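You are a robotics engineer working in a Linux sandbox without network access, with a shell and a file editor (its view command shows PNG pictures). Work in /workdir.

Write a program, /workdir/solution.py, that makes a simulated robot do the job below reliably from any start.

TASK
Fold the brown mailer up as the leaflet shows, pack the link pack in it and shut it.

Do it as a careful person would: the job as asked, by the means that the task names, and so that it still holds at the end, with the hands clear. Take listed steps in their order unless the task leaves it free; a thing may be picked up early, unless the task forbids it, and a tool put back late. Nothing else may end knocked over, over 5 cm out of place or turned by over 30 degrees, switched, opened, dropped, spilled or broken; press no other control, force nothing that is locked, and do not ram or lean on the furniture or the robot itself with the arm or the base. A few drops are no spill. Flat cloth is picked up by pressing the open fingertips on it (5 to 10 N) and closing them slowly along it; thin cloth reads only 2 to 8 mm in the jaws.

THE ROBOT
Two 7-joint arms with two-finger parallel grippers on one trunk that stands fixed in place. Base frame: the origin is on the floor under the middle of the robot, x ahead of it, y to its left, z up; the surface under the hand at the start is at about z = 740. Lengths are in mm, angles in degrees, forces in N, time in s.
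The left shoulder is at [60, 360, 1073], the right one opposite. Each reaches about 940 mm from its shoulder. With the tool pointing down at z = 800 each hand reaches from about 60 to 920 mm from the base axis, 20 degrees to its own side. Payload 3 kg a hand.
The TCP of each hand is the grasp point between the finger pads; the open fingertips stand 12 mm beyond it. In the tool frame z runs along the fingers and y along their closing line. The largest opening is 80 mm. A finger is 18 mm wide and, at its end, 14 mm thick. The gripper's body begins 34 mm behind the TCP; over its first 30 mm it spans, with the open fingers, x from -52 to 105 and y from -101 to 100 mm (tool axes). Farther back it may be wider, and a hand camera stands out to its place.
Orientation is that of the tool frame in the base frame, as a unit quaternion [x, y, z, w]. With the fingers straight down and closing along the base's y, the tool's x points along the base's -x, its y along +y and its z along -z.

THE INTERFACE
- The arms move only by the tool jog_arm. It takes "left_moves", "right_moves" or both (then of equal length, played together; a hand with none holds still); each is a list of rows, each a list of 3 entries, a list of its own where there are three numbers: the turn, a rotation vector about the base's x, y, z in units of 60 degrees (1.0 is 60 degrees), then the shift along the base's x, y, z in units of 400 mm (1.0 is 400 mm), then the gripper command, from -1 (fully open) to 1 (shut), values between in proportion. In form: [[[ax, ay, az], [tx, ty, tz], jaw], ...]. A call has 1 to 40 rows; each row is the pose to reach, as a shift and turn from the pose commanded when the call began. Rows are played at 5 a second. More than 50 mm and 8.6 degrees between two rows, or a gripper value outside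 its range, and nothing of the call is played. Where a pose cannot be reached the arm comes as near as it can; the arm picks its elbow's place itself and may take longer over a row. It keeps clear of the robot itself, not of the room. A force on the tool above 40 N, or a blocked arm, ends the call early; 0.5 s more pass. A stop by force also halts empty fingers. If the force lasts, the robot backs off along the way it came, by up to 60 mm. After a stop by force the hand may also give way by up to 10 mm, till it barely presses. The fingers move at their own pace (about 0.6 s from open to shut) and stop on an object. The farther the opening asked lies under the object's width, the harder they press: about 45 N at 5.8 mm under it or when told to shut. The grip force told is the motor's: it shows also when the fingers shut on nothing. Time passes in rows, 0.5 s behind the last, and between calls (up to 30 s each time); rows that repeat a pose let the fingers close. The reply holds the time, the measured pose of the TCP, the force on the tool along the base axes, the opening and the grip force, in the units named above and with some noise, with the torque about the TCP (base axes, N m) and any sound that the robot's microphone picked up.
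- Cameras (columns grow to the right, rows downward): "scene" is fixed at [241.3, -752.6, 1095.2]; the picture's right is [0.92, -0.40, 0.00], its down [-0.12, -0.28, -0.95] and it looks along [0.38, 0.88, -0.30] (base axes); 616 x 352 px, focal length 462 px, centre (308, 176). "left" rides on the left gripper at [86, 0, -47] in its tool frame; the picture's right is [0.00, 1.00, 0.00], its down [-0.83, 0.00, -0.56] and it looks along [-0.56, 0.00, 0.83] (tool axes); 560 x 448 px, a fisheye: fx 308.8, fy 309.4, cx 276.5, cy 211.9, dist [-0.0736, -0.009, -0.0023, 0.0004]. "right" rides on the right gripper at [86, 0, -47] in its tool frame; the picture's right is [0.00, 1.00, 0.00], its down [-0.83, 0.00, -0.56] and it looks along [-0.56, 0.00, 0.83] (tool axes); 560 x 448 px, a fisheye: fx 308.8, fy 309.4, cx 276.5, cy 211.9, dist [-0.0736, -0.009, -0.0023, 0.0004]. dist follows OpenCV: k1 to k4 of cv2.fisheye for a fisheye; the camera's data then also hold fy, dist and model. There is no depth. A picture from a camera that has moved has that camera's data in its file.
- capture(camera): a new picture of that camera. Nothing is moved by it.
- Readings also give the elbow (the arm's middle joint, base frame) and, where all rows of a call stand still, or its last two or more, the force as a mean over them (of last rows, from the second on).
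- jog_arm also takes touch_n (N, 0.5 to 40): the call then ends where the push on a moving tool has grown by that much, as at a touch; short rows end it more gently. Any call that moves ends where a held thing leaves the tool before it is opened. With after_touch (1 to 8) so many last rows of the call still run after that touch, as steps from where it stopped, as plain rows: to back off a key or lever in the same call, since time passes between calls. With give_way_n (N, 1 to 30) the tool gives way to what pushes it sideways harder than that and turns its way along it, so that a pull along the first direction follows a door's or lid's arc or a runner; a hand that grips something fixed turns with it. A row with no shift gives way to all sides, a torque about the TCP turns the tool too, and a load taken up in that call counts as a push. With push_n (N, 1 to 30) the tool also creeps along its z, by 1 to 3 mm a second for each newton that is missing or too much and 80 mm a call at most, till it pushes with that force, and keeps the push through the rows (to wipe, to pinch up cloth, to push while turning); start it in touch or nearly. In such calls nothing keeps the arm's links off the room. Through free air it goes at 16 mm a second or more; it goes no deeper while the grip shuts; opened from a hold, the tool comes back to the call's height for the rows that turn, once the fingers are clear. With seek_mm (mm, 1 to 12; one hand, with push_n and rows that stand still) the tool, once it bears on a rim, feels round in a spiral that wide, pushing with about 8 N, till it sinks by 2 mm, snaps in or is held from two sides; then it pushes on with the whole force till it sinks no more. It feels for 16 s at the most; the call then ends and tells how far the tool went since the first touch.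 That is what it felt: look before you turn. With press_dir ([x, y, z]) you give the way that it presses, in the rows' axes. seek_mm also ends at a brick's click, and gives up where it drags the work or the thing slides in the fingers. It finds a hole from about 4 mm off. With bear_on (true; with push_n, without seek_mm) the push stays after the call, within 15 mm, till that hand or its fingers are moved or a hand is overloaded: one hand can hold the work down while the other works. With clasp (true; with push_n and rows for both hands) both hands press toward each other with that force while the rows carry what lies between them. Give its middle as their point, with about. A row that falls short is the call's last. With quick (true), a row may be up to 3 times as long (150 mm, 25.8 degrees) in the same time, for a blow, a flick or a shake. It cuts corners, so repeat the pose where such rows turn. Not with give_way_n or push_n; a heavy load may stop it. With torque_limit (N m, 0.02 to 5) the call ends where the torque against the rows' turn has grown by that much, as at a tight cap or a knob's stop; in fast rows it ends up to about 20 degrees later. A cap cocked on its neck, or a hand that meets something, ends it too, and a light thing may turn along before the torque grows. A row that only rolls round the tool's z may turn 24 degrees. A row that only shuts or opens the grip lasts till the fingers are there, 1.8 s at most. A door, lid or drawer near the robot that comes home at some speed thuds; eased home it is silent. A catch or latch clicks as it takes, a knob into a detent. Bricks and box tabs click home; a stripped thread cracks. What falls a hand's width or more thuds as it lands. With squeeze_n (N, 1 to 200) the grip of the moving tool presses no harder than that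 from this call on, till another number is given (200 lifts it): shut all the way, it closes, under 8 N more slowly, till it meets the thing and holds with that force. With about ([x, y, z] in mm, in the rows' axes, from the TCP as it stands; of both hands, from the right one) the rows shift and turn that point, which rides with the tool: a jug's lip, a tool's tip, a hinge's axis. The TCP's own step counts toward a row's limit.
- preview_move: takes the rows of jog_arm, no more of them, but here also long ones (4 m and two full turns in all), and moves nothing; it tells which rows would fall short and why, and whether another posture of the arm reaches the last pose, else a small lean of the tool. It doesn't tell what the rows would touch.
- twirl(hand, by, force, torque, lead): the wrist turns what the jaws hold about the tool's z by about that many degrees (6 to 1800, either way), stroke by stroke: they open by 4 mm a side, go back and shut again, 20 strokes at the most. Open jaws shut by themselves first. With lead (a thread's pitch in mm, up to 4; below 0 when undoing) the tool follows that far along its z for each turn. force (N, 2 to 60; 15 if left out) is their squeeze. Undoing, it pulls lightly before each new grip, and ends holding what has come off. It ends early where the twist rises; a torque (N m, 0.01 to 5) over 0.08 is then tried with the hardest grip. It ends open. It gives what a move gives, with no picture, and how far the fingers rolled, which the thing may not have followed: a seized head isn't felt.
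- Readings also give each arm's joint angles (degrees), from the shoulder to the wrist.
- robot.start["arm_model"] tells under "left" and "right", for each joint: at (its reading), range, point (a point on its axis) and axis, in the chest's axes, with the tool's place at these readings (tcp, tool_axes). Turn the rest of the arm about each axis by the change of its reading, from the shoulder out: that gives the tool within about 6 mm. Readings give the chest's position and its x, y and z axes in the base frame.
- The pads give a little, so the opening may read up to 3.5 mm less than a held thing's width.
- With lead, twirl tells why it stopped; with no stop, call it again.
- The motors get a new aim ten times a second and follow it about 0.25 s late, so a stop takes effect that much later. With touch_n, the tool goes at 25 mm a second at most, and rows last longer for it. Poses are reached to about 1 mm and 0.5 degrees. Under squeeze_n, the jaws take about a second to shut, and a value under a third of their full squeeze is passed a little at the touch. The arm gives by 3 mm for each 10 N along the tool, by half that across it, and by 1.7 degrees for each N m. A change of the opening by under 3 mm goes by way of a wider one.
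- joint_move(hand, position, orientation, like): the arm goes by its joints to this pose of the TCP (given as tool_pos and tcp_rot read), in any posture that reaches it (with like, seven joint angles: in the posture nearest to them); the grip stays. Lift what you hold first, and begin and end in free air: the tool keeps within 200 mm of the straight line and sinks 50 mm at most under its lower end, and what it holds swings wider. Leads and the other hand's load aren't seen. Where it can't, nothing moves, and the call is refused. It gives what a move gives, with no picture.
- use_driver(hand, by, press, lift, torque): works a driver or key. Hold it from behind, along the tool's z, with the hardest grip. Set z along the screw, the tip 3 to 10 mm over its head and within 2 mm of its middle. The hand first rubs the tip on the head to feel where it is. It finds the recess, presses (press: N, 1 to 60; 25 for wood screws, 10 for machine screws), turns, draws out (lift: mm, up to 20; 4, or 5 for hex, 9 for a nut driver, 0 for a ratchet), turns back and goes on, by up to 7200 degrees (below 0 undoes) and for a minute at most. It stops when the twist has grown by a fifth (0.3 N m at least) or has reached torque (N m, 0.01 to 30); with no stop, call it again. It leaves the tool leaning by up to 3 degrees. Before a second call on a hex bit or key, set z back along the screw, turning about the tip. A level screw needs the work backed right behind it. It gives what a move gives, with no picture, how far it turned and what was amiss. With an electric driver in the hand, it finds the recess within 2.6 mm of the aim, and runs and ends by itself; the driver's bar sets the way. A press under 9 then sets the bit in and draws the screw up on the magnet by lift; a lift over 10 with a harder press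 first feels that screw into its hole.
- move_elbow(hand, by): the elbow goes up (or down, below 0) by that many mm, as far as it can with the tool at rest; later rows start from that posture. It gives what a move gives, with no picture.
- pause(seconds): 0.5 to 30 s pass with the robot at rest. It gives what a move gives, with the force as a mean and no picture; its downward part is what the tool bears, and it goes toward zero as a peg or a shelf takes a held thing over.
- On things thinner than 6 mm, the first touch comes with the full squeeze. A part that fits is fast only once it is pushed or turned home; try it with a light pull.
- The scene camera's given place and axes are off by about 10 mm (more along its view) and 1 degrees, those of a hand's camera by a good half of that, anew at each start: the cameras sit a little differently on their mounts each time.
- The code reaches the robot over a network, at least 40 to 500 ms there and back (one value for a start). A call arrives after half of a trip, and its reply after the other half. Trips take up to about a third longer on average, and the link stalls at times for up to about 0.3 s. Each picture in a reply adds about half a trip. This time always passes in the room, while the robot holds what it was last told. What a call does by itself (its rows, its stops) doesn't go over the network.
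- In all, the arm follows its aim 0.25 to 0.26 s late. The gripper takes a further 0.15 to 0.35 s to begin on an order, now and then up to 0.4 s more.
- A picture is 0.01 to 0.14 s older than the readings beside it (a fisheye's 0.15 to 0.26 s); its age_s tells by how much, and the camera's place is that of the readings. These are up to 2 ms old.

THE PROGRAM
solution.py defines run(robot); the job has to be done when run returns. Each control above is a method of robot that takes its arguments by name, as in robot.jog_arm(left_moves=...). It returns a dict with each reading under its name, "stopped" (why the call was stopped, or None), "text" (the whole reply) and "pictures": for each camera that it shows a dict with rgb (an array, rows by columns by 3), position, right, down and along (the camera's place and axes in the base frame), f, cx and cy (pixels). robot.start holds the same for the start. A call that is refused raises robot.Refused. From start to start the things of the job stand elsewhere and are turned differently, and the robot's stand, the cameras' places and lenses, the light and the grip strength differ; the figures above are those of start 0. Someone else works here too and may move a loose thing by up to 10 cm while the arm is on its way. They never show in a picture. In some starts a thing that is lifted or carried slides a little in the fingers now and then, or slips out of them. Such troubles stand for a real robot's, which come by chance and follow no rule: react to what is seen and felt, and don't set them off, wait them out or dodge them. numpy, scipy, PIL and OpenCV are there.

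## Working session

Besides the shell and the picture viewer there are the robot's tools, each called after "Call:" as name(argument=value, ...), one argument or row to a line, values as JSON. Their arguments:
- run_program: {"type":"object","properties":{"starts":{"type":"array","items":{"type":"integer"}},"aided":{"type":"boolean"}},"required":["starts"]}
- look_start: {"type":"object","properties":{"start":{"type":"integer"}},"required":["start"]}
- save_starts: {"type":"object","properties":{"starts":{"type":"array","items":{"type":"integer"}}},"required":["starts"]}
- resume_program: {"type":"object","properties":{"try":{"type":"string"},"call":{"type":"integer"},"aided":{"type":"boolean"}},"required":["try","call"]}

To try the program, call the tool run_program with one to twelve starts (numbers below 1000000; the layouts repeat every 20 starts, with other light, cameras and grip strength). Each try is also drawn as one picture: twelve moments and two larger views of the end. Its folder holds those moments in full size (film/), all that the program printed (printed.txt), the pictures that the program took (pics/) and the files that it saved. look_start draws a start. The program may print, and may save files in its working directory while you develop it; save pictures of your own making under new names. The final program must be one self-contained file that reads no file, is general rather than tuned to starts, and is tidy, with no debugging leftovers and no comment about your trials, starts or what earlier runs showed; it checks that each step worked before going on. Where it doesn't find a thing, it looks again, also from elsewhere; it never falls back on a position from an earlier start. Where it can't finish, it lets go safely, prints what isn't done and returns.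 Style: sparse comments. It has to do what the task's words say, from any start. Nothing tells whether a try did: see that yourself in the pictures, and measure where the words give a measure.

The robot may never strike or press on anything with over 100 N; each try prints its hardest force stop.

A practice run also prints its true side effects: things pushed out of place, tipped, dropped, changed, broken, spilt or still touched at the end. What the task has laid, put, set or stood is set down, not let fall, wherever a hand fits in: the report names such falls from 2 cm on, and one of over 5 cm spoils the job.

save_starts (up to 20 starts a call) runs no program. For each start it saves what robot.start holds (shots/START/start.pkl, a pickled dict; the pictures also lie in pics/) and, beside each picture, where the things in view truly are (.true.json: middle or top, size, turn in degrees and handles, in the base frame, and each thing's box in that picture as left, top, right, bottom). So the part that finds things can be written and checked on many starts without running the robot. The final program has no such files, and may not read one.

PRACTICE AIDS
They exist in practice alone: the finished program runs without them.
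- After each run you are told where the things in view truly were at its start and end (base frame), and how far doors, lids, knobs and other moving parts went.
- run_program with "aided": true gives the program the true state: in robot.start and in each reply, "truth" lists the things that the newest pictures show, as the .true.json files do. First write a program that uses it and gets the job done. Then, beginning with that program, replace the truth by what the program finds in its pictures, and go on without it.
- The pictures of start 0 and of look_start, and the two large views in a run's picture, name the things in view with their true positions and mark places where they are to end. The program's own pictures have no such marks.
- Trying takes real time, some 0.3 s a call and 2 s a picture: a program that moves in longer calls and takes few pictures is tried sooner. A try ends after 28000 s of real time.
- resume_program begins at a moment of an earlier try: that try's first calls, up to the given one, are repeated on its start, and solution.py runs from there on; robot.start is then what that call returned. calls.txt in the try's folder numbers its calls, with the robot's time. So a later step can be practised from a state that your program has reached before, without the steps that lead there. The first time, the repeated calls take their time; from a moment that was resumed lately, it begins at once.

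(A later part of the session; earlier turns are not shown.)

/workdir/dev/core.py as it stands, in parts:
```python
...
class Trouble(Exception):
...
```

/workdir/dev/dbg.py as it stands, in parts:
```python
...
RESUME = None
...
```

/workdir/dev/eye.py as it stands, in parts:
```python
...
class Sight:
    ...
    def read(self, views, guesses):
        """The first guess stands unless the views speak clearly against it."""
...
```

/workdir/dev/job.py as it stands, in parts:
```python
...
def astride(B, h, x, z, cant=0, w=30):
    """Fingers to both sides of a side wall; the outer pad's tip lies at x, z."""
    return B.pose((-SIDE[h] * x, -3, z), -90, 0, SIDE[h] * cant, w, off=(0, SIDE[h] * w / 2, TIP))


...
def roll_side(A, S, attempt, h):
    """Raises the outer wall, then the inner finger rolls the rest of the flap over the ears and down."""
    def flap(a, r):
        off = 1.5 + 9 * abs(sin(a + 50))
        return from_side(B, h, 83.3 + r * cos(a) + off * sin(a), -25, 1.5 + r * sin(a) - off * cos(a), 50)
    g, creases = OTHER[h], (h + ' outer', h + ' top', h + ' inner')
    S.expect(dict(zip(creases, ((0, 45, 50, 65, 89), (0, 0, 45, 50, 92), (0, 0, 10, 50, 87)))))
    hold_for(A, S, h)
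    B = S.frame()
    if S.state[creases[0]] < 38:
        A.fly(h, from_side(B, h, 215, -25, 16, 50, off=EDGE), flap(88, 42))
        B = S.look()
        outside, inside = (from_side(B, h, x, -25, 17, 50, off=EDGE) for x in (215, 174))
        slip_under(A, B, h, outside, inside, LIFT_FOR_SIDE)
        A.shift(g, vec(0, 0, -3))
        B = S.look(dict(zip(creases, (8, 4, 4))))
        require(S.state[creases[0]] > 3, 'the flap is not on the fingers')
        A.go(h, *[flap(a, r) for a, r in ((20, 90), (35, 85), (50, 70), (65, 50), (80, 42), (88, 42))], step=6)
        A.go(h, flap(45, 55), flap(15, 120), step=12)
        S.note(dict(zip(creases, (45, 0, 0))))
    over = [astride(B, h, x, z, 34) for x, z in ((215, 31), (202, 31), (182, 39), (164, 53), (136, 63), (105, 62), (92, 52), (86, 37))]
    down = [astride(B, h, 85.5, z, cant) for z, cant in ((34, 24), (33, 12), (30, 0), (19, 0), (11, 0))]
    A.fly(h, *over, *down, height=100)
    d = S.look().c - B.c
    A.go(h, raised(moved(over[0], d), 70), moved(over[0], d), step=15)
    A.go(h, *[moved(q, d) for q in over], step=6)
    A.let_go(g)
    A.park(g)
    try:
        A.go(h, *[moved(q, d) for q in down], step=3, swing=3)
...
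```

```bash
cd /workdir && ./lr 055_start9 0 250 | grep -v withdraw | head -30
```

```text
212 take_front:176<260 L [-108.7,-123.7,121.8] F [-1,0,0] w 40.2 | F87 B86 lo52 lt55 li65 rbe95 [456,-189] -90
213 take_front:176<260 L [-76.3,-80,119.3] F [1,-1,0] w 40.2 | F87 B86 lo52 lt55 li65 rbe95 [456,-189] -90
# look 215 take_front:177<260 m=0.083 d [-0.1,-0.6,-0.3]/87/88/52/55/65 ro0/0 rt0/0 ri0/0 4.0s
216 take_front:178<260 L [-49.5,-52.3,50.6] F [0,-1,4] w 37.1 | F88 B92 lbe121 lo65 lt48 li73 rbe95 [457,-190] -90
! STOP 216 take_front:178<260 row 9 (left hand): the force on the tool passed its limit at 40 N 
! TROUBLE 216 take_front:178<260 row 9 (left hand): the force on the tool passed its limit at 40 N 
221  L [-399.1,-22.5,358.3] F [0,0,0] w 45 | F88 B90 lbe94 lfe86 lo52 lt50 li65 rbe95 [457,-190] -90
222  R [20.4,-20.3,358.3] F [0,0,1] w 35.9 | F88 B90 lbe94 lfe86 lo52 lt50 li65 rbe95 [457,-190] -90
# look 224  m=0.047 d [-0.5,-0.1,0.4]/86/52/50/65 ro0/1 rt0/0 ri0/0 3.7s
# pack 224  [576.9,204.9,-28.7] [577,206,755] -28
225 take_front:173<260 R [179.9,-20.8,278] F [0,-1,1] w 35.9 | F88 B90 lbe94 lfe86 lo52 lt50 li65 rbe95 [457,-190] -90
226 take_front:176<260 L [-161,-255.1,158.4] F [0,-1,0] w 45 | F88 B90 lbe94 lfe86 lo52 lt50 li65 rbe95 [457,-190] -90
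227 take_front:176<260 L [-76.4,-82.1,119.5] F [0,0,-1] w 45 | F88 B90 lbe94 lfe86 lo52 lt50 li65 rbe95 [457,-190] -90
# look 229 take_front:177<260 m=0.090 d [0.9,-0.2,-0.1] F83/88/86/52/50/65 ro0/1 rt0/0 ri0/0 3.7s
230 take_front:178<260 L [-51.6,-53.7,51.1] F [-1,-2,5] w 36.1 | F90 B88 lbe95 lfe115 lo62 lt47 li74 rbe95 [458,-190] -90
! STOP 230 take_front:178<260 row 8 (left hand): the force on the tool passed its limit at 47 N 
! TROUBLE 230 take_front:178<260 row 8 (left hand): the force on the tool passed its limit at 47 N 
235  L [-349.8,56.8,358.9] F [0,0,0] w 43.9 | F88 B88 lbe94 lo52 lt50 li65 rbe95 [458,-190] -90
236  R [-30,57,359] F [0,1,-1] w 35.9 | F88 B88 lbe94 lo52 lt50 li65 rbe95 [458,-190] -90
# look 238  m=0.075 d [-1.4,1.9,0.1]/88/52/50/65 ro0/1 rt0/0 ri0/0 3.4s
# pack 238  [577.4,205.3,151.4] [577,206,755] -28
239 take_front:173<260 R [182,-20.3,278.1] F [0,1,0] w 35.9 | F88 B88 lbe94 lo52 lt50 li65 rbe95 [458,-190] -90
240 take_front:176<260 L [-36,-122.7,187.2] F [1,0,0] w 43.9 | F88 B88 lbe94 lo52 lt50 li65 rbe95 [458,-190] -90
241 take_front:176<260 L [-76.3,-83.3,118.9] F [-1,1,0] w 43.9 | F88 B88 lbe94 lo52 lt50 li65 rbe95 [458,-190] -90
# look 243 take_front:177<260 m=0.089 d [-0,-0.2,-0.3] F82/88/88/52/50/65 ro0/1 rt0/0 ri0/0 4.3s
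244 take_front:178<260 L [-51.2,-55.6,50.3] F [-1,-2,4] w 40.6 | F90 B90 lbe97 lfe118 lo62 lt48 li74 rbe95 [458,-190] -90
! STOP 244 take_front:178<260 row 9 (left hand): the force on the tool passed its limit at 40 N 
! TROUBLE 244 take_front:178<260 row 9 (left hand): the force on the tool passed its limit at 40 N 
249  L [-460,-65,358.4] F [0,0,0] w 48.7 | F88 B89 lbe93 lo52 lt50 li65 rbe95 [458,-190] -90
250  R [80.4,-62,358.9] F [1,0,1] w 35.9 | F88 B89 lbe93 lo52 lt50 li65 rbe95 [458,-190] -90
```

```bash
cd /workdir && sed -i 's/((0, 45, 50, 65, 89), (0, 0, 45, 50, 92), (0, 0, 10, 50, 87))/((0, 45, 50, 52, 89), (0, 0, 45, 50, 92), (0, 0, 10, 63, 87))/' dev/job.py && cat > dev/x_seat.py <<'E'

RESUME['i'] = 5
_hold_for = hold_for; CNT = [0]
def hold_for(A, S, h):
    CNT[0] += 1
    if CNT[0] == 1: raise Trouble('injected')
    return _hold_for(A, S, h)
E
UPTO=6 TRIES=3 EXTRA=dev/x_seat.py ./mkd 054_start9 6
```

```text
054_start9 call 211
```

Call:
resume_program(
  try="054_start9",
  call=211,
  aided=true,
)

```text
start 9: the program ran to its end; ended at 594 s after 76 calls; force stops 2, the hardest at 42 N; side effects: none; picture: runs/056_start9/film.png
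truly, at the start (base frame, mm): brown mailer middle [422.0, -45.0, 741.0], turned 169.0 degrees; link pack middle [577.0, 206.0, 755.0], turned -28.0 degrees; brown mailer inside top [422.0, -49.0, 743.0], turned 169.0 degrees; leaflet middle [786.0, -165.0, 873.0], turned -99.0 degrees; brown mailer left front ear middle [537.0, 8.0, 741.0], turned to -0.0 degrees (shut 90.0, open 0.0); brown mailer front wall middle [437.0, 29.0, 741.0], turned to 0.0 degrees (shut 90.0, open 0.0); brown mailer left lid wing middle [480.0, -210.0, 741.0], turned to 0.0 degrees (shut 90.0, open 0.0); brown mailer left back ear middle [508.0, -138.0, 741.0], turned to 0.0 degrees (shut 90.0, open 0.0); brown mailer left inner wall middle [581.0, -77.0, 741.0], turned to -0.0 degrees (shut 90.0, open 0.0); brown mailer left wall top middle [555.0, -71.0, 741.0], turned to -0.0 degrees (shut 90.0, open 0.0); brown mailer right front ear middle [337.0, 48.0, 741.0], turned to -0.0 degrees (shut 90.0, open 0.0); brown mailer left outer wall middle [528.0, -66.0, 741.0], turned to -0.0 degrees (shut 90.0, open 0.0); brown mailer lid middle [393.0, -192.0, 741.0], turned to -0.0 degrees (shut 90.0, open 0.0); brown mailer tuck flap middle [379.0, -260.0, 741.0], turned to -0.0 degrees (shut 90.0, open 0.0); brown mailer back wall middle [408.0, -119.0, 741.0], turned to -0.0 degrees (shut 90.0, open 0.0); brown mailer right outer wall middle [317.0, -24.0, 741.0], turned to -0.0 degrees (shut 90.0, open 0.0)
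truly, at the end (base frame, mm): brown mailer middle [455.0, -191.0, 741.0], turned -90.0 degrees; link pack middle [577.0, 206.0, 755.0], turned -28.0 degrees; brown mailer inside top [459.0, -191.0, 743.0], turned -90.0 degrees; brown mailer right lid wing middle [513.0, -280.0, 840.0], turned to -0.1 degrees (shut 90.0, open 0.0); brown mailer tuck flap middle [517.0, -191.0, 909.0], turned to 0.9 degrees (shut 90.0, open 0.0); brown mailer lid middle [513.0, -191.0, 839.0], turned to -0.4 degrees (shut 90.0, open 0.0); brown mailer right front ear middle [425.0, -272.0, 765.0], turned to 88.7 degrees (shut 90.0, open 0.0); brown mailer right back ear middle [486.0, -269.0, 765.0], turned to 94.8 degrees (shut 90.0, open 0.0); brown mailer right inner wall middle [456.0, -353.0, 742.0], turned to 0.2 degrees (shut 90.0, open 0.0); brown mailer right wall top middle [455.0, -326.0, 742.0], turned to 0.2 degrees (shut 90.0, open 0.0); brown mailer right outer wall middle [455.0, -299.0, 742.0], turned to 0.5 degrees (shut 90.0, open 0.0); brown mailer front wall middle [403.0, -191.0, 765.0], turned to 87.8 degrees (shut 90.0, open 0.0); brown mailer back wall middle [508.0, -191.0, 766.0], turned to 86.7 degrees (shut 90.0, open 0.0); brown mailer left lid wing middle [513.0, -102.0, 840.0], turned to 0.1 degrees (shut 90.0, open 0.0); brown mailer left inner wall middle [455.0, -101.0, 799.0], turned to 7.0 degrees (shut 90.0, open 0.0); brown mailer left front ear middle [425.0, -110.0, 765.0], turned to 87.6 degrees (shut 90.0, open 0.0)
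truly, parts that move: brown mailer left front ear turns from 90 (shut) to 0 (open) degrees: -0 at the start, -0 to 106.7 on the way, 87.6 at the end; brown mailer front wall turns from 90 (shut) to 0 (open) degrees: 0 at the start, 0 to 88.3 on the way, 87.8 at the end; brown mailer left lid wing turns from 90 (shut) to 0 (open) degrees: 0 at the start, 0 to 0.1 on the way, 0.1 at the end; brown mailer left back ear turns from 90 (shut) to 0 (open) degrees: 0 at the start, 0 to 110.1 on the way, 94.3 at the end; brown mailer left inner wall turns from 90 (shut) to 0 (open) degrees: -0 at the start, -34.7 to 64.9 on the way, 7 at the end; brown mailer left wall top turns from 90 (shut) to 0 (open) degrees: -0 at the start, -0 to 138.6 on the way, 82.6 at the end; brown mailer right front ear turns from 90 (shut) to 0 (open) degrees: -0 at the start, -0 to 88.8 on the way, 88.7 at the end; brown mailer left outer wall turns from 90 (shut) to 0 (open) degrees: -0 at the start, -0 to 58.9 on the way, 52 at the end
Not done: roll the left side in, roll the right side in, fold the left wing, fold the right wing, crease the tuck flap and open the lid, put the pack in, shut the lid. Reason: the side wall has not latched.
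```

```bash
cd /workdir && ./lr 056_start9 0 262 | grep -v withdraw | grep -v take_front | sed 's/ rbe95//' | head -30
```

```text
216  L [-402,-19.1,358.2] F [1,1,0] w 48 | F87 B86 lo52 lt55 li65 [456,-189] -90
217  R [17.5,-22.4,358.6] F [0,0,0] w 35.9 | F87 B86 lo52 lt55 li65 [456,-189] -90
# look 219  m=0.005 d [-1.2,-1.1,0.1]/87/88 lo49/52 lt95/55/65 1.1s
# pack 219  [577.2,204.7,151.4] [577,206,755] -28
230 roll_side:349 L [-202.6,-2.6,90.4] F [1,0,0] w 48 | F87 B86 lo52 lt55 li65 [453,-187] -90
# look 232 roll_side:350 m=0.016 d [0.5,1.6,1]/87/88 lo51/52 lt59/55 li64/65 2.9s
233 roll_side:351 L [-202.2,-4.8,37.9] F [0,-1,0] w 30.4 | F87 B86 lo52 lt55 li65 [453,-187] -90
234 roll_side:352 L [-78.4,-3.4,54.3] F [-14,-7,26] w 30 | F87 B86 lbe94 lo53 lt133 [453,-187] -90
235 roll_side:353 R [47.3,-54.5,26.6] F [0,0,-1] w 35.7 | F87 B86 lbe96 lfe94 lo53 lt135 li-30 [454,-187] -90
236 roll_side:353 R [68.3,-57,67.6] F [0,0,0] w 35.7 | F87 B86 lbe96 lfe95 lo53 lt137 li-32 [454,-188] -90
237 roll_side:354 R [67.2,-56.5,158.3] F [0,0,0] w 35.7 | F87 B86 lbe96 lfe95 lo53 lt138 li-34 [454,-188] -90
238 roll_side:354 R [223.5,55.7,335.4] F [0,1,0] w 35.7 | F87 B86 lbe96 lfe95 lo53 lt138 li-34 [454,-188] -90
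239 roll_side:354 R [183.6,-20.3,278.1] F [0,-1,0] w 35.7 | F87 B86 lbe96 lfe95 lo53 lt139 li-35 [454,-189] -90
240 roll_side:356 L [-68.9,-0.6,50.9] F [-1,1,5] w 30.2 | F88 B87 lbe107 lfe104 lo59 lt86 li30 [455,-189] -90
! STOP 240 roll_side:356 row 12 (left hand): the force on the tool passed its limit at 42 N 
! TROUBLE 240 roll_side:356 row 12 (left hand): the force on the tool passed its limit at 42 N 
241 roll_side:361 L [-69.7,-1.2,49.4] F [0,0,0] w 76.2 | F88 B87 lbe94 lo51 lt82 li7 [454,-189] -90
242 roll_side:361 L [-75.8,-1.7,121.7] F [0,1,0] w 76.2 | F88 B87 lbe94 lo51 lt82 li7 [454,-189] -90
243 roll_side:362 L [-76.2,-32.1,121.2] F [1,0,0] w 76.2 | F88 B87 lbe94 lo51 lt82 li7 [454,-189] -90
244 inspect:269<363 L [-39.6,-115.4,167.5] F [-1,1,0] w 76.2 | F88 B87 lbe94 lo51 lt82 li7 [454,-189] -90
245 inspect:269<363 L [-228.3,2.3,160.8] F [0,-1,1] w 76.2 | F88 B87 lbe94 lo51 lt82 li7 [454,-189] -90
# look 247 inspect:270<363 m=0.006 d [0.4,-1.9,0.3]/88 lo52/51 lt64/82 li20/7 3.9s
! TROUBLE 247 roll_side:364 the side wall has not latched
252  L [-350.5,63.1,358.4] F [0,0,0] w 80 | F88 B87 lbe94 lo51 lt82 li7 [454,-189] -90
253  R [-30.6,60.9,358.3] F [1,1,-1] w 35.7 | F88 B87 lbe94 lo51 lt82 li7 [454,-189] -90
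# look 255  m=0.006 d [-0.3,-0.6,0.4]/88 lo52/51 lt64/82 li20/7 0.5s
# pack 255  [577.5,205.2,151.5] [577,206,755] -28
! GAVE UP the side wall has not latched
```

```bash
cd /workdir && python3 - <<'E'
def sub(f,a,b):
    s=open(f).read(); assert s.count(a)==1,(f,a,s.count(a)); open(f,'w').write(s.replace(a,b))
sub('dev/job.py','''    over = [astride(B, h, x, z, 34) for x, z in ((215, 31), (202, 31), (182, 39), (164, 53), (136, 63), (105, 62), (92, 52), (86, 37))]
''','''    sweep = (215, 31), (202, 31), (182, 39), (164, 53), (136, 63), (105, 62), (92, 52), (86, 37)
    # A flap that is curled already only needs its outer wall pushed up again.
    if sum(S.state[crease] for crease in creases) > 120:
        sweep = (165, 45), (135, 45), (118, 38), (102, 37), (86, 37)
    over = [astride(B, h, x, z, 34) for x, z in sweep]
''')
E
UPTO=6 TRIES=3 EXTRA=dev/x_seat.py ./mkd 054_start9 6
```

```text
054_start9 call 211
```

Call:
resume_program(
  try="054_start9",
  call=211,
  aided=true,
)

```text
start 9: the program ran to its end; ended at 583 s after 76 calls; force stops 2, the hardest at 46 N; side effects: none; picture: runs/057_start9/film.png
truly, at the start (base frame, mm): brown mailer middle [422.0, -45.0, 741.0], turned 169.0 degrees; link pack middle [577.0, 206.0, 755.0], turned -28.0 degrees; brown mailer inside top [422.0, -49.0, 743.0], turned 169.0 degrees; leaflet middle [786.0, -165.0, 873.0], turned -99.0 degrees; brown mailer left front ear middle [537.0, 8.0, 741.0], turned to -0.0 degrees (shut 90.0, open 0.0); brown mailer front wall middle [437.0, 29.0, 741.0], turned to 0.0 degrees (shut 90.0, open 0.0); brown mailer left lid wing middle [480.0, -210.0, 741.0], turned to 0.0 degrees (shut 90.0, open 0.0); brown mailer left back ear middle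 [508.0, -138.0, 741.0], turned to 0.0 degrees (shut 90.0, open 0.0); brown mailer left inner wall middle [581.0, -77.0, 741.0], turned to -0.0 degrees (shut 90.0, open 0.0); brown mailer left wall top middle [555.0, -71.0, 741.0], turned to -0.0 degrees (shut 90.0, open 0.0); brown mailer right front ear middle [337.0, 48.0, 741.0], turned to -0.0 degrees (shut 90.0, open 0.0); brown mailer left outer wall middle [528.0, -66.0, 741.0], turned to -0.0 degrees (shut 90.0, open 0.0); brown mailer lid middle [393.0, -192.0, 741.0], turned to -0.0 degrees (shut 90.0, open 0.0); brown mailer tuck flap middle [379.0, -260.0, 741.0], turned to -0.0 degrees (shut 90.0, open 0.0); brown mailer back wall middle [408.0, -119.0, 741.0], turned to -0.0 degrees (shut 90.0, open 0.0); brown mailer right outer wall middle [317.0, -24.0, 741.0], turned to -0.0 degrees (shut 90.0, open 0.0)
truly, at the end (base frame, mm): brown mailer middle [455.0, -211.0, 741.0], turned -89.0 degrees; link pack middle [577.0, 206.0, 755.0], turned -28.0 degrees; brown mailer inside top [459.0, -211.0, 743.0], turned -89.0 degrees; brown mailer tuck flap middle [515.0, -211.0, 909.0], turned to 0.9 degrees (shut 90.0, open 0.0); brown mailer right lid wing middle [513.0, -300.0, 841.0], turned to -0.1 degrees (shut 90.0, open 0.0); brown mailer lid middle [512.0, -211.0, 839.0], turned to -0.6 degrees (shut 90.0, open 0.0); brown mailer right front ear middle [426.0, -292.0, 765.0], turned to 88.7 degrees (shut 90.0, open 0.0); brown mailer right back ear middle [487.0, -289.0, 765.0], turned to 94.8 degrees (shut 90.0, open 0.0); brown mailer right inner wall middle [457.0, -372.0, 742.0], turned to 0.2 degrees (shut 90.0, open 0.0); brown mailer right wall top middle [457.0, -346.0, 742.0], turned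 to 0.2 degrees (shut 90.0, open 0.0); brown mailer right outer wall middle [456.0, -319.0, 742.0], turned to 0.5 degrees (shut 90.0, open 0.0); brown mailer front wall middle [403.0, -212.0, 765.0], turned to 87.8 degrees (shut 90.0, open 0.0); brown mailer back wall middle [508.0, -211.0, 766.0], turned to 87.5 degrees (shut 90.0, open 0.0); brown mailer left lid wing middle [511.0, -121.0, 840.0], turned to -0.6 degrees (shut 90.0, open 0.0); brown mailer left inner wall middle [455.0, -123.0, 789.0], turned to 63.8 degrees (shut 90.0, open 0.0); brown mailer left front ear middle [424.0, -130.0, 765.0], turned to 87.5 degrees (shut 90.0, open 0.0)
truly, parts that move: brown mailer left front ear turns from 90 (shut) to 0 (open) degrees: -0 at the start, -0 to 91.7 on the way, 87.5 at the end; brown mailer front wall turns from 90 (shut) to 0 (open) degrees: 0 at the start, 0 to 88.1 on the way, 87.8 at the end; brown mailer left lid wing turns from 90 (shut) to 0 (open) degrees: 0 at the start, -0.6 to 0.1 on the way, -0.6 at the end; brown mailer left back ear turns from 90 (shut) to 0 (open) degrees: 0 at the start, 0 to 99 on the way, 94.3 at the end; brown mailer left inner wall turns from 90 (shut) to 0 (open) degrees: -0 at the start, -0 to 64.9 on the way, 63.8 at the end; brown mailer left wall top turns from 90 (shut) to 0 (open) degrees: -0 at the start, -0 to 65.2 on the way, 55.4 at the end; brown mailer right front ear turns from 90 (shut) to 0 (open) degrees: -0 at the start, -0 to 88.8 on the way, 88.7 at the end; brown mailer left outer wall turns from 90 (shut) to 0 (open) degrees: -0 at the start, -0 to 84.7 on the way, 52 at the end
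Not done: roll the left side in, roll the right side in, fold the left wing, fold the right wing, crease the tuck flap and open the lid, put the pack in, shut the lid. Reason: the mailer has moved.
```

```bash
cd /workdir && ./lr 057_start9 228 285 | grep -v withdraw | grep -v take_front | sed 's/ rbe95//; s/roll_side//' | head -30
```

```text
230 :353 L [-152.7,-3,89.6] F [0,1,0] w 48 | F87 B85 lo52 lt55 li65 [454,-188] -90
# look 232 :354 m=0.020 d [-0.3,1.1,0.5]/87/88 lo47/52 lt81/55 li36/65 2.6s
233 :355 L [-152,-4.6,52.9] F [0,0,0] w 29.3 | F87 B85 lo52 lt55 li65 [454,-188] -90
234 :356 L [-74,-3.5,45.9] F [-1,0,1] w 29.5 | F87 B85 lo85 lt55 li65 [454,-188] -90
235 :357 R [47.8,-53.5,27.1] F [0,0,0] w 35.8 | F87 B85 lo60 lt55 li65 [456,-203,743] -89
236 :357 R [67.8,-56.6,67.3] F [0,1,0] w 35.8 | F87 B85 lo59 lt55 li65 [456,-204,743] -89
237 :358 R [67.6,-55.9,159.3] F [0,0,0] w 35.8 | F87 B85 lo58 lt55 li65 [456,-205,743] -89
238 :358 R [120.4,29.1,294.5] F [1,-1,0] w 35.8 | F87 B85 lo57 lt55 li65 [456,-206,743] -89
239 :358 R [183.7,-18.7,277.7] F [0,0,0] w 35.8 | F87 B85 lo56 lt55 li65 [456,-208] -89
240 :360 L [-64.5,-0.2,49.9] F [-2,2,5] w 29.7 | F87 B90 lbe97 lfe86 lo59 lt65 li54 [457,-210] -89
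! STOP 240 :360 row 15 (left hand): the force on the tool passed its limit at 42 N 
! TROUBLE 240 :360 row 15 (left hand): the force on the tool passed its limit at 42 N 
241 :365 L [-65,-0.5,49.9] F [-1,0,0] w 76.1 | F87 B90 lbe94 lfe85 lo52 lt55 li60 [457,-210] -89
242 :365 L [-66.6,-1.8,119.2] F [0,-1,0] w 76.1 | F87 B90 lbe94 lfe85 lo52 lt55 li60 [457,-210] -89
243 :366 L [-67.1,-33.1,119.6] F [0,0,0] w 76.1 | F87 B90 lbe94 lfe85 lo52 lt55 li60 [457,-210] -89
244 inspect:269<367 L [-29.8,-119.2,166] F [0,0,1] w 76.1 | F87 B90 lbe94 lfe85 lo52 lt55 li60 [457,-210] -89
245 inspect:269<367 L [-228,1.5,161.6] F [0,-1,0] w 76.1 | F87 B90 lbe94 lfe85 lo52 lt55 li60 [457,-210] -89
# look 247 inspect:270<367 m=0.020 d [-0.7,-0.8,0.1]/85 lo53/52 lt56/55 li60/60 3.2s
! TROUBLE 247 inspect:270<367 the mailer has moved
252  L [-368.9,66.1,358.8] F [0,1,-1] w 79.9 | F87 B90 lbe94 lfe85 lo52 lt55 li60 [457,-210] -89
253  R [-50.1,59.9,358.4] F [0,0,0] w 35.8 | F87 B90 lbe94 lfe85 lo52 lt55 li60 [457,-210] -89
# look 255  m=0.011 d [-1.6,0.4,0.2] F83/87/85 lo53/52 lt56/55 li60/60 0.7s
# pack 255  [577.2,204.9,-28.6] [577,206,755] -28
266 :353 L [-152,-3.5,89.8] F [0,0,0] w 79.9 | F84 B87 lbe94 lfe85 lo52 lt55 li60 [452,-186] -90
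# look 268 :354 m=0.020 d [-0.1,0.3,0.4]/85 lo53/52 lt56/55 li60/60 3.2s
269 :355 L [-152.3,-2.3,54] F [0,1,1] w 64.8 | F84 B87 lbe94 lfe85 lo52 lt55 li60 [452,-185] -90
270 :356 L [-73.8,-2.2,45.8] F [-1,0,0] w 34.6 | F84 B87 lbe94 lo84 lt55 li60 [453,-186] -90
271 :357 R [45.7,-54.8,28] F [0,0,0] w 35.9 | F84 B87 lbe94 lo61 lt56 li61 [454,-202,743] -89
272 :357 R [67.5,-59.2,68.3] F [-1,0,0] w 35.9 | F84 B87 lbe94 lo60 lt56 li61 [454,-203,743] -89
273 :358 R [68.7,-58.1,157.4] F [1,1,-1] w 35.9 | F84 B87 lbe94 lo58 lt55 li61 [454,-204] -89
```

```bash
cd /workdir && python3 - <<'E'
def sub(f,a,b):
    s=open(f).read(); assert s.count(a)==1,(f,a,s.count(a)); open(f,'w').write(s.replace(a,b))
sub('dev/job.py','(102, 37), (86, 37)\n    over','(102, 36), (86, 35), (85.5, 25)\n    over')
sub('dev/job.py','down = [astride(B, h, 85.5, z, cant)','down = [astride(B, h, 85.5, min(z, sweep[-1][1]), cant)')
E
UPTO=6 TRIES=2 EXTRA=dev/x_seat.py ./mkd 054_start9 6
```

```text
054_start9 call 211
```

Call:
resume_program(
  try="054_start9",
  call=211,
  aided=true,
)

```text
start 9: the program ran to its end; ended at 616 s after 88 calls; force stops 0; side effects: none; picture: runs/058_start9/film.png
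truly, at the start (base frame, mm): brown mailer middle [422.0, -45.0, 741.0], turned 169.0 degrees; link pack middle [577.0, 206.0, 755.0], turned -28.0 degrees; brown mailer inside top [422.0, -49.0, 743.0], turned 169.0 degrees; leaflet middle [786.0, -165.0, 873.0], turned -99.0 degrees; brown mailer left front ear middle [537.0, 8.0, 741.0], turned to -0.0 degrees (shut 90.0, open 0.0); brown mailer front wall middle [437.0, 29.0, 741.0], turned to 0.0 degrees (shut 90.0, open 0.0); brown mailer left lid wing middle [480.0, -210.0, 741.0], turned to 0.0 degrees (shut 90.0, open 0.0); brown mailer left back ear middle [508.0, -138.0, 741.0], turned to 0.0 degrees (shut 90.0, open 0.0); brown mailer left inner wall middle [581.0, -77.0, 741.0], turned to -0.0 degrees (shut 90.0, open 0.0); brown mailer left wall top middle [555.0, -71.0, 741.0], turned to -0.0 degrees (shut 90.0, open 0.0); brown mailer right front ear middle [337.0, 48.0, 741.0], turned to -0.0 degrees (shut 90.0, open 0.0); brown mailer left outer wall middle [528.0, -66.0, 741.0], turned to -0.0 degrees (shut 90.0, open 0.0); brown mailer lid middle [393.0, -192.0, 741.0], turned to -0.0 degrees (shut 90.0, open 0.0); brown mailer tuck flap middle [379.0, -260.0, 741.0], turned to -0.0 degrees (shut 90.0, open 0.0); brown mailer back wall middle [408.0, -119.0, 741.0], turned to -0.0 degrees (shut 90.0, open 0.0); brown mailer right outer wall middle [317.0, -24.0, 741.0], turned to -0.0 degrees (shut 90.0, open 0.0)
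truly, at the end (base frame, mm): brown mailer middle [453.0, -70.0, 741.0], turned -90.0 degrees; link pack middle [577.0, 206.0, 755.0], turned -28.0 degrees; brown mailer inside top [457.0, -70.0, 743.0], turned -90.0 degrees; brown mailer right lid wing middle [511.0, -159.0, 840.0], turned to -0.1 degrees (shut 90.0, open 0.0); brown mailer right wall top middle [453.0, -150.0, 789.0], turned to 90.6 degrees (shut 90.0, open 0.0); brown mailer right outer wall middle [453.0, -153.0, 766.0], turned to 89.4 degrees (shut 90.0, open 0.0); brown mailer right back ear middle [484.0, -150.0, 766.0], turned to 89.4 degrees (shut 90.0, open 0.0); brown mailer right inner wall middle [453.0, -146.0, 766.0], turned to 88.5 degrees (shut 90.0, open 0.0); brown mailer right front ear middle [423.0, -150.0, 765.0], turned to 89.4 degrees (shut 90.0, open 0.0); brown mailer tuck flap middle [516.0, -70.0, 909.0], turned to 0.8 degrees (shut 90.0, open 0.0); brown mailer lid middle [511.0, -70.0, 839.0], turned to -0.3 degrees (shut 90.0, open 0.0); brown mailer back wall middle [506.0, -70.0, 766.0], turned to 86.2 degrees (shut 90.0, open 0.0); brown mailer front wall middle [401.0, -70.0, 765.0], turned to 87.9 degrees (shut 90.0, open 0.0); brown mailer left lid wing middle [512.0, 19.0, 840.0], turned to 0.1 degrees (shut 90.0, open 0.0); brown mailer left wall top middle [454.0, 10.0, 790.0], turned to 84.2 degrees (shut 90.0, open 0.0); brown mailer left inner wall middle [454.0, 7.0, 767.0], turned to 94.9 degrees (shut 90.0, open 0.0)
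truly, parts that move: brown mailer left front ear turns from 90 (shut) to 0 (open) degrees: -0 at the start, -0 to 89.5 on the way, 89.4 at the end; brown mailer front wall turns from 90 (shut) to 0 (open) degrees: 0 at the start, 0 to 88.2 on the way, 87.9 at the end; brown mailer left lid wing turns from 90 (shut) to 0 (open) degrees: 0 at the start, 0 to 0.1 on the way, 0.1 at the end; brown mailer left back ear turns from 90 (shut) to 0 (open) degrees: 0 at the start, 0 to 89.5 on the way, 89.4 at the end; brown mailer left inner wall turns from 90 (shut) to 0 (open) degrees: -0 at the start, -0 to 108 on the way, 94.9 at the end; brown mailer left wall top turns from 90 (shut) to 0 (open) degrees: -0 at the start, -0 to 84.3 on the way, 84.2 at the end; brown mailer right front ear turns from 90 (shut) to 0 (open) degrees: -0 at the start, -0 to 90.6 on the way, 89.4 at the end; brown mailer left outer wall turns from 90 (shut) to 0 (open) degrees: -0 at the start, -0 to 90 on the way, 89.4 at the end
```

```bash
cd /workdir && ./lr 058_start9 232 300 | grep seat | sed 's/ rbe95//; s/roll_side//; s/ F87 B8.//; s/\[45.*//' | cut -c1-100; grep -c click runs/058_start9/log.txt; grep click runs/058_start9/log.txt | cut -c1-40
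```

```text
241 seat:316<361 L [-72.8,-3.2,11.1] F [1,-1,1] w 24.5 | F88 B85 lt73 
242 seat:316<361 L [-74.9,-3.3,11.2] F [0,0,1] w 19.7 | F88 B85 lt75 
243 seat:316<361 L [-77.4,-3.5,11.2] F [0,-1,1] w 15.2 | F88 B85 lt73 li99 
244 seat:317<361 L [-80.1,-3.2,11.2] F [0,1,0] w 8.9 | F88 B85 lt72 li108 
287 seat:316<361 R [71.2,-2.8,11.4] F [-1,-1,2] w 24.6 | F88 B86 lt84 li95 rt82 ri79 
! STOP 287 seat:316<361 row 3 (right hand): the held thing left the tool
288 seat:316<361 R [75.2,-2.5,11.3] F [0,0,0] w 20.4 | F88 B86 lt84 li95 rt85 ri80 
289 seat:316<361 R [77.7,-3.2,11] F [1,0,1] w 15 | F88 B86 lt84 li95 rt73 ri99 
! STOP 289 seat:316<361 row 3 (right hand): the held thing left the tool
290 seat:317<361 R [80.3,-3.1,11.2] F [0,0,0] w 9.2 | F88 B86 lt84 li95 rt70 ri110 
2
  245 o pressed_home:307<seat:318 L [-78
  291 o pressed_home:307<seat:318 R [78.
```

```bash
cd /workdir && ./mkd && python3 dev/dry.py 9 2>&1 | tail -3
```

```text
== 9 (('left', -25, -1), 3) [[480, -75], [453, -75], [453, -184], [453, -75]] calls 255 ['pack_in: the pack does not go down into the box']
   raise_front | LR 9.3 @overbend:81 L:body-R:cam
```

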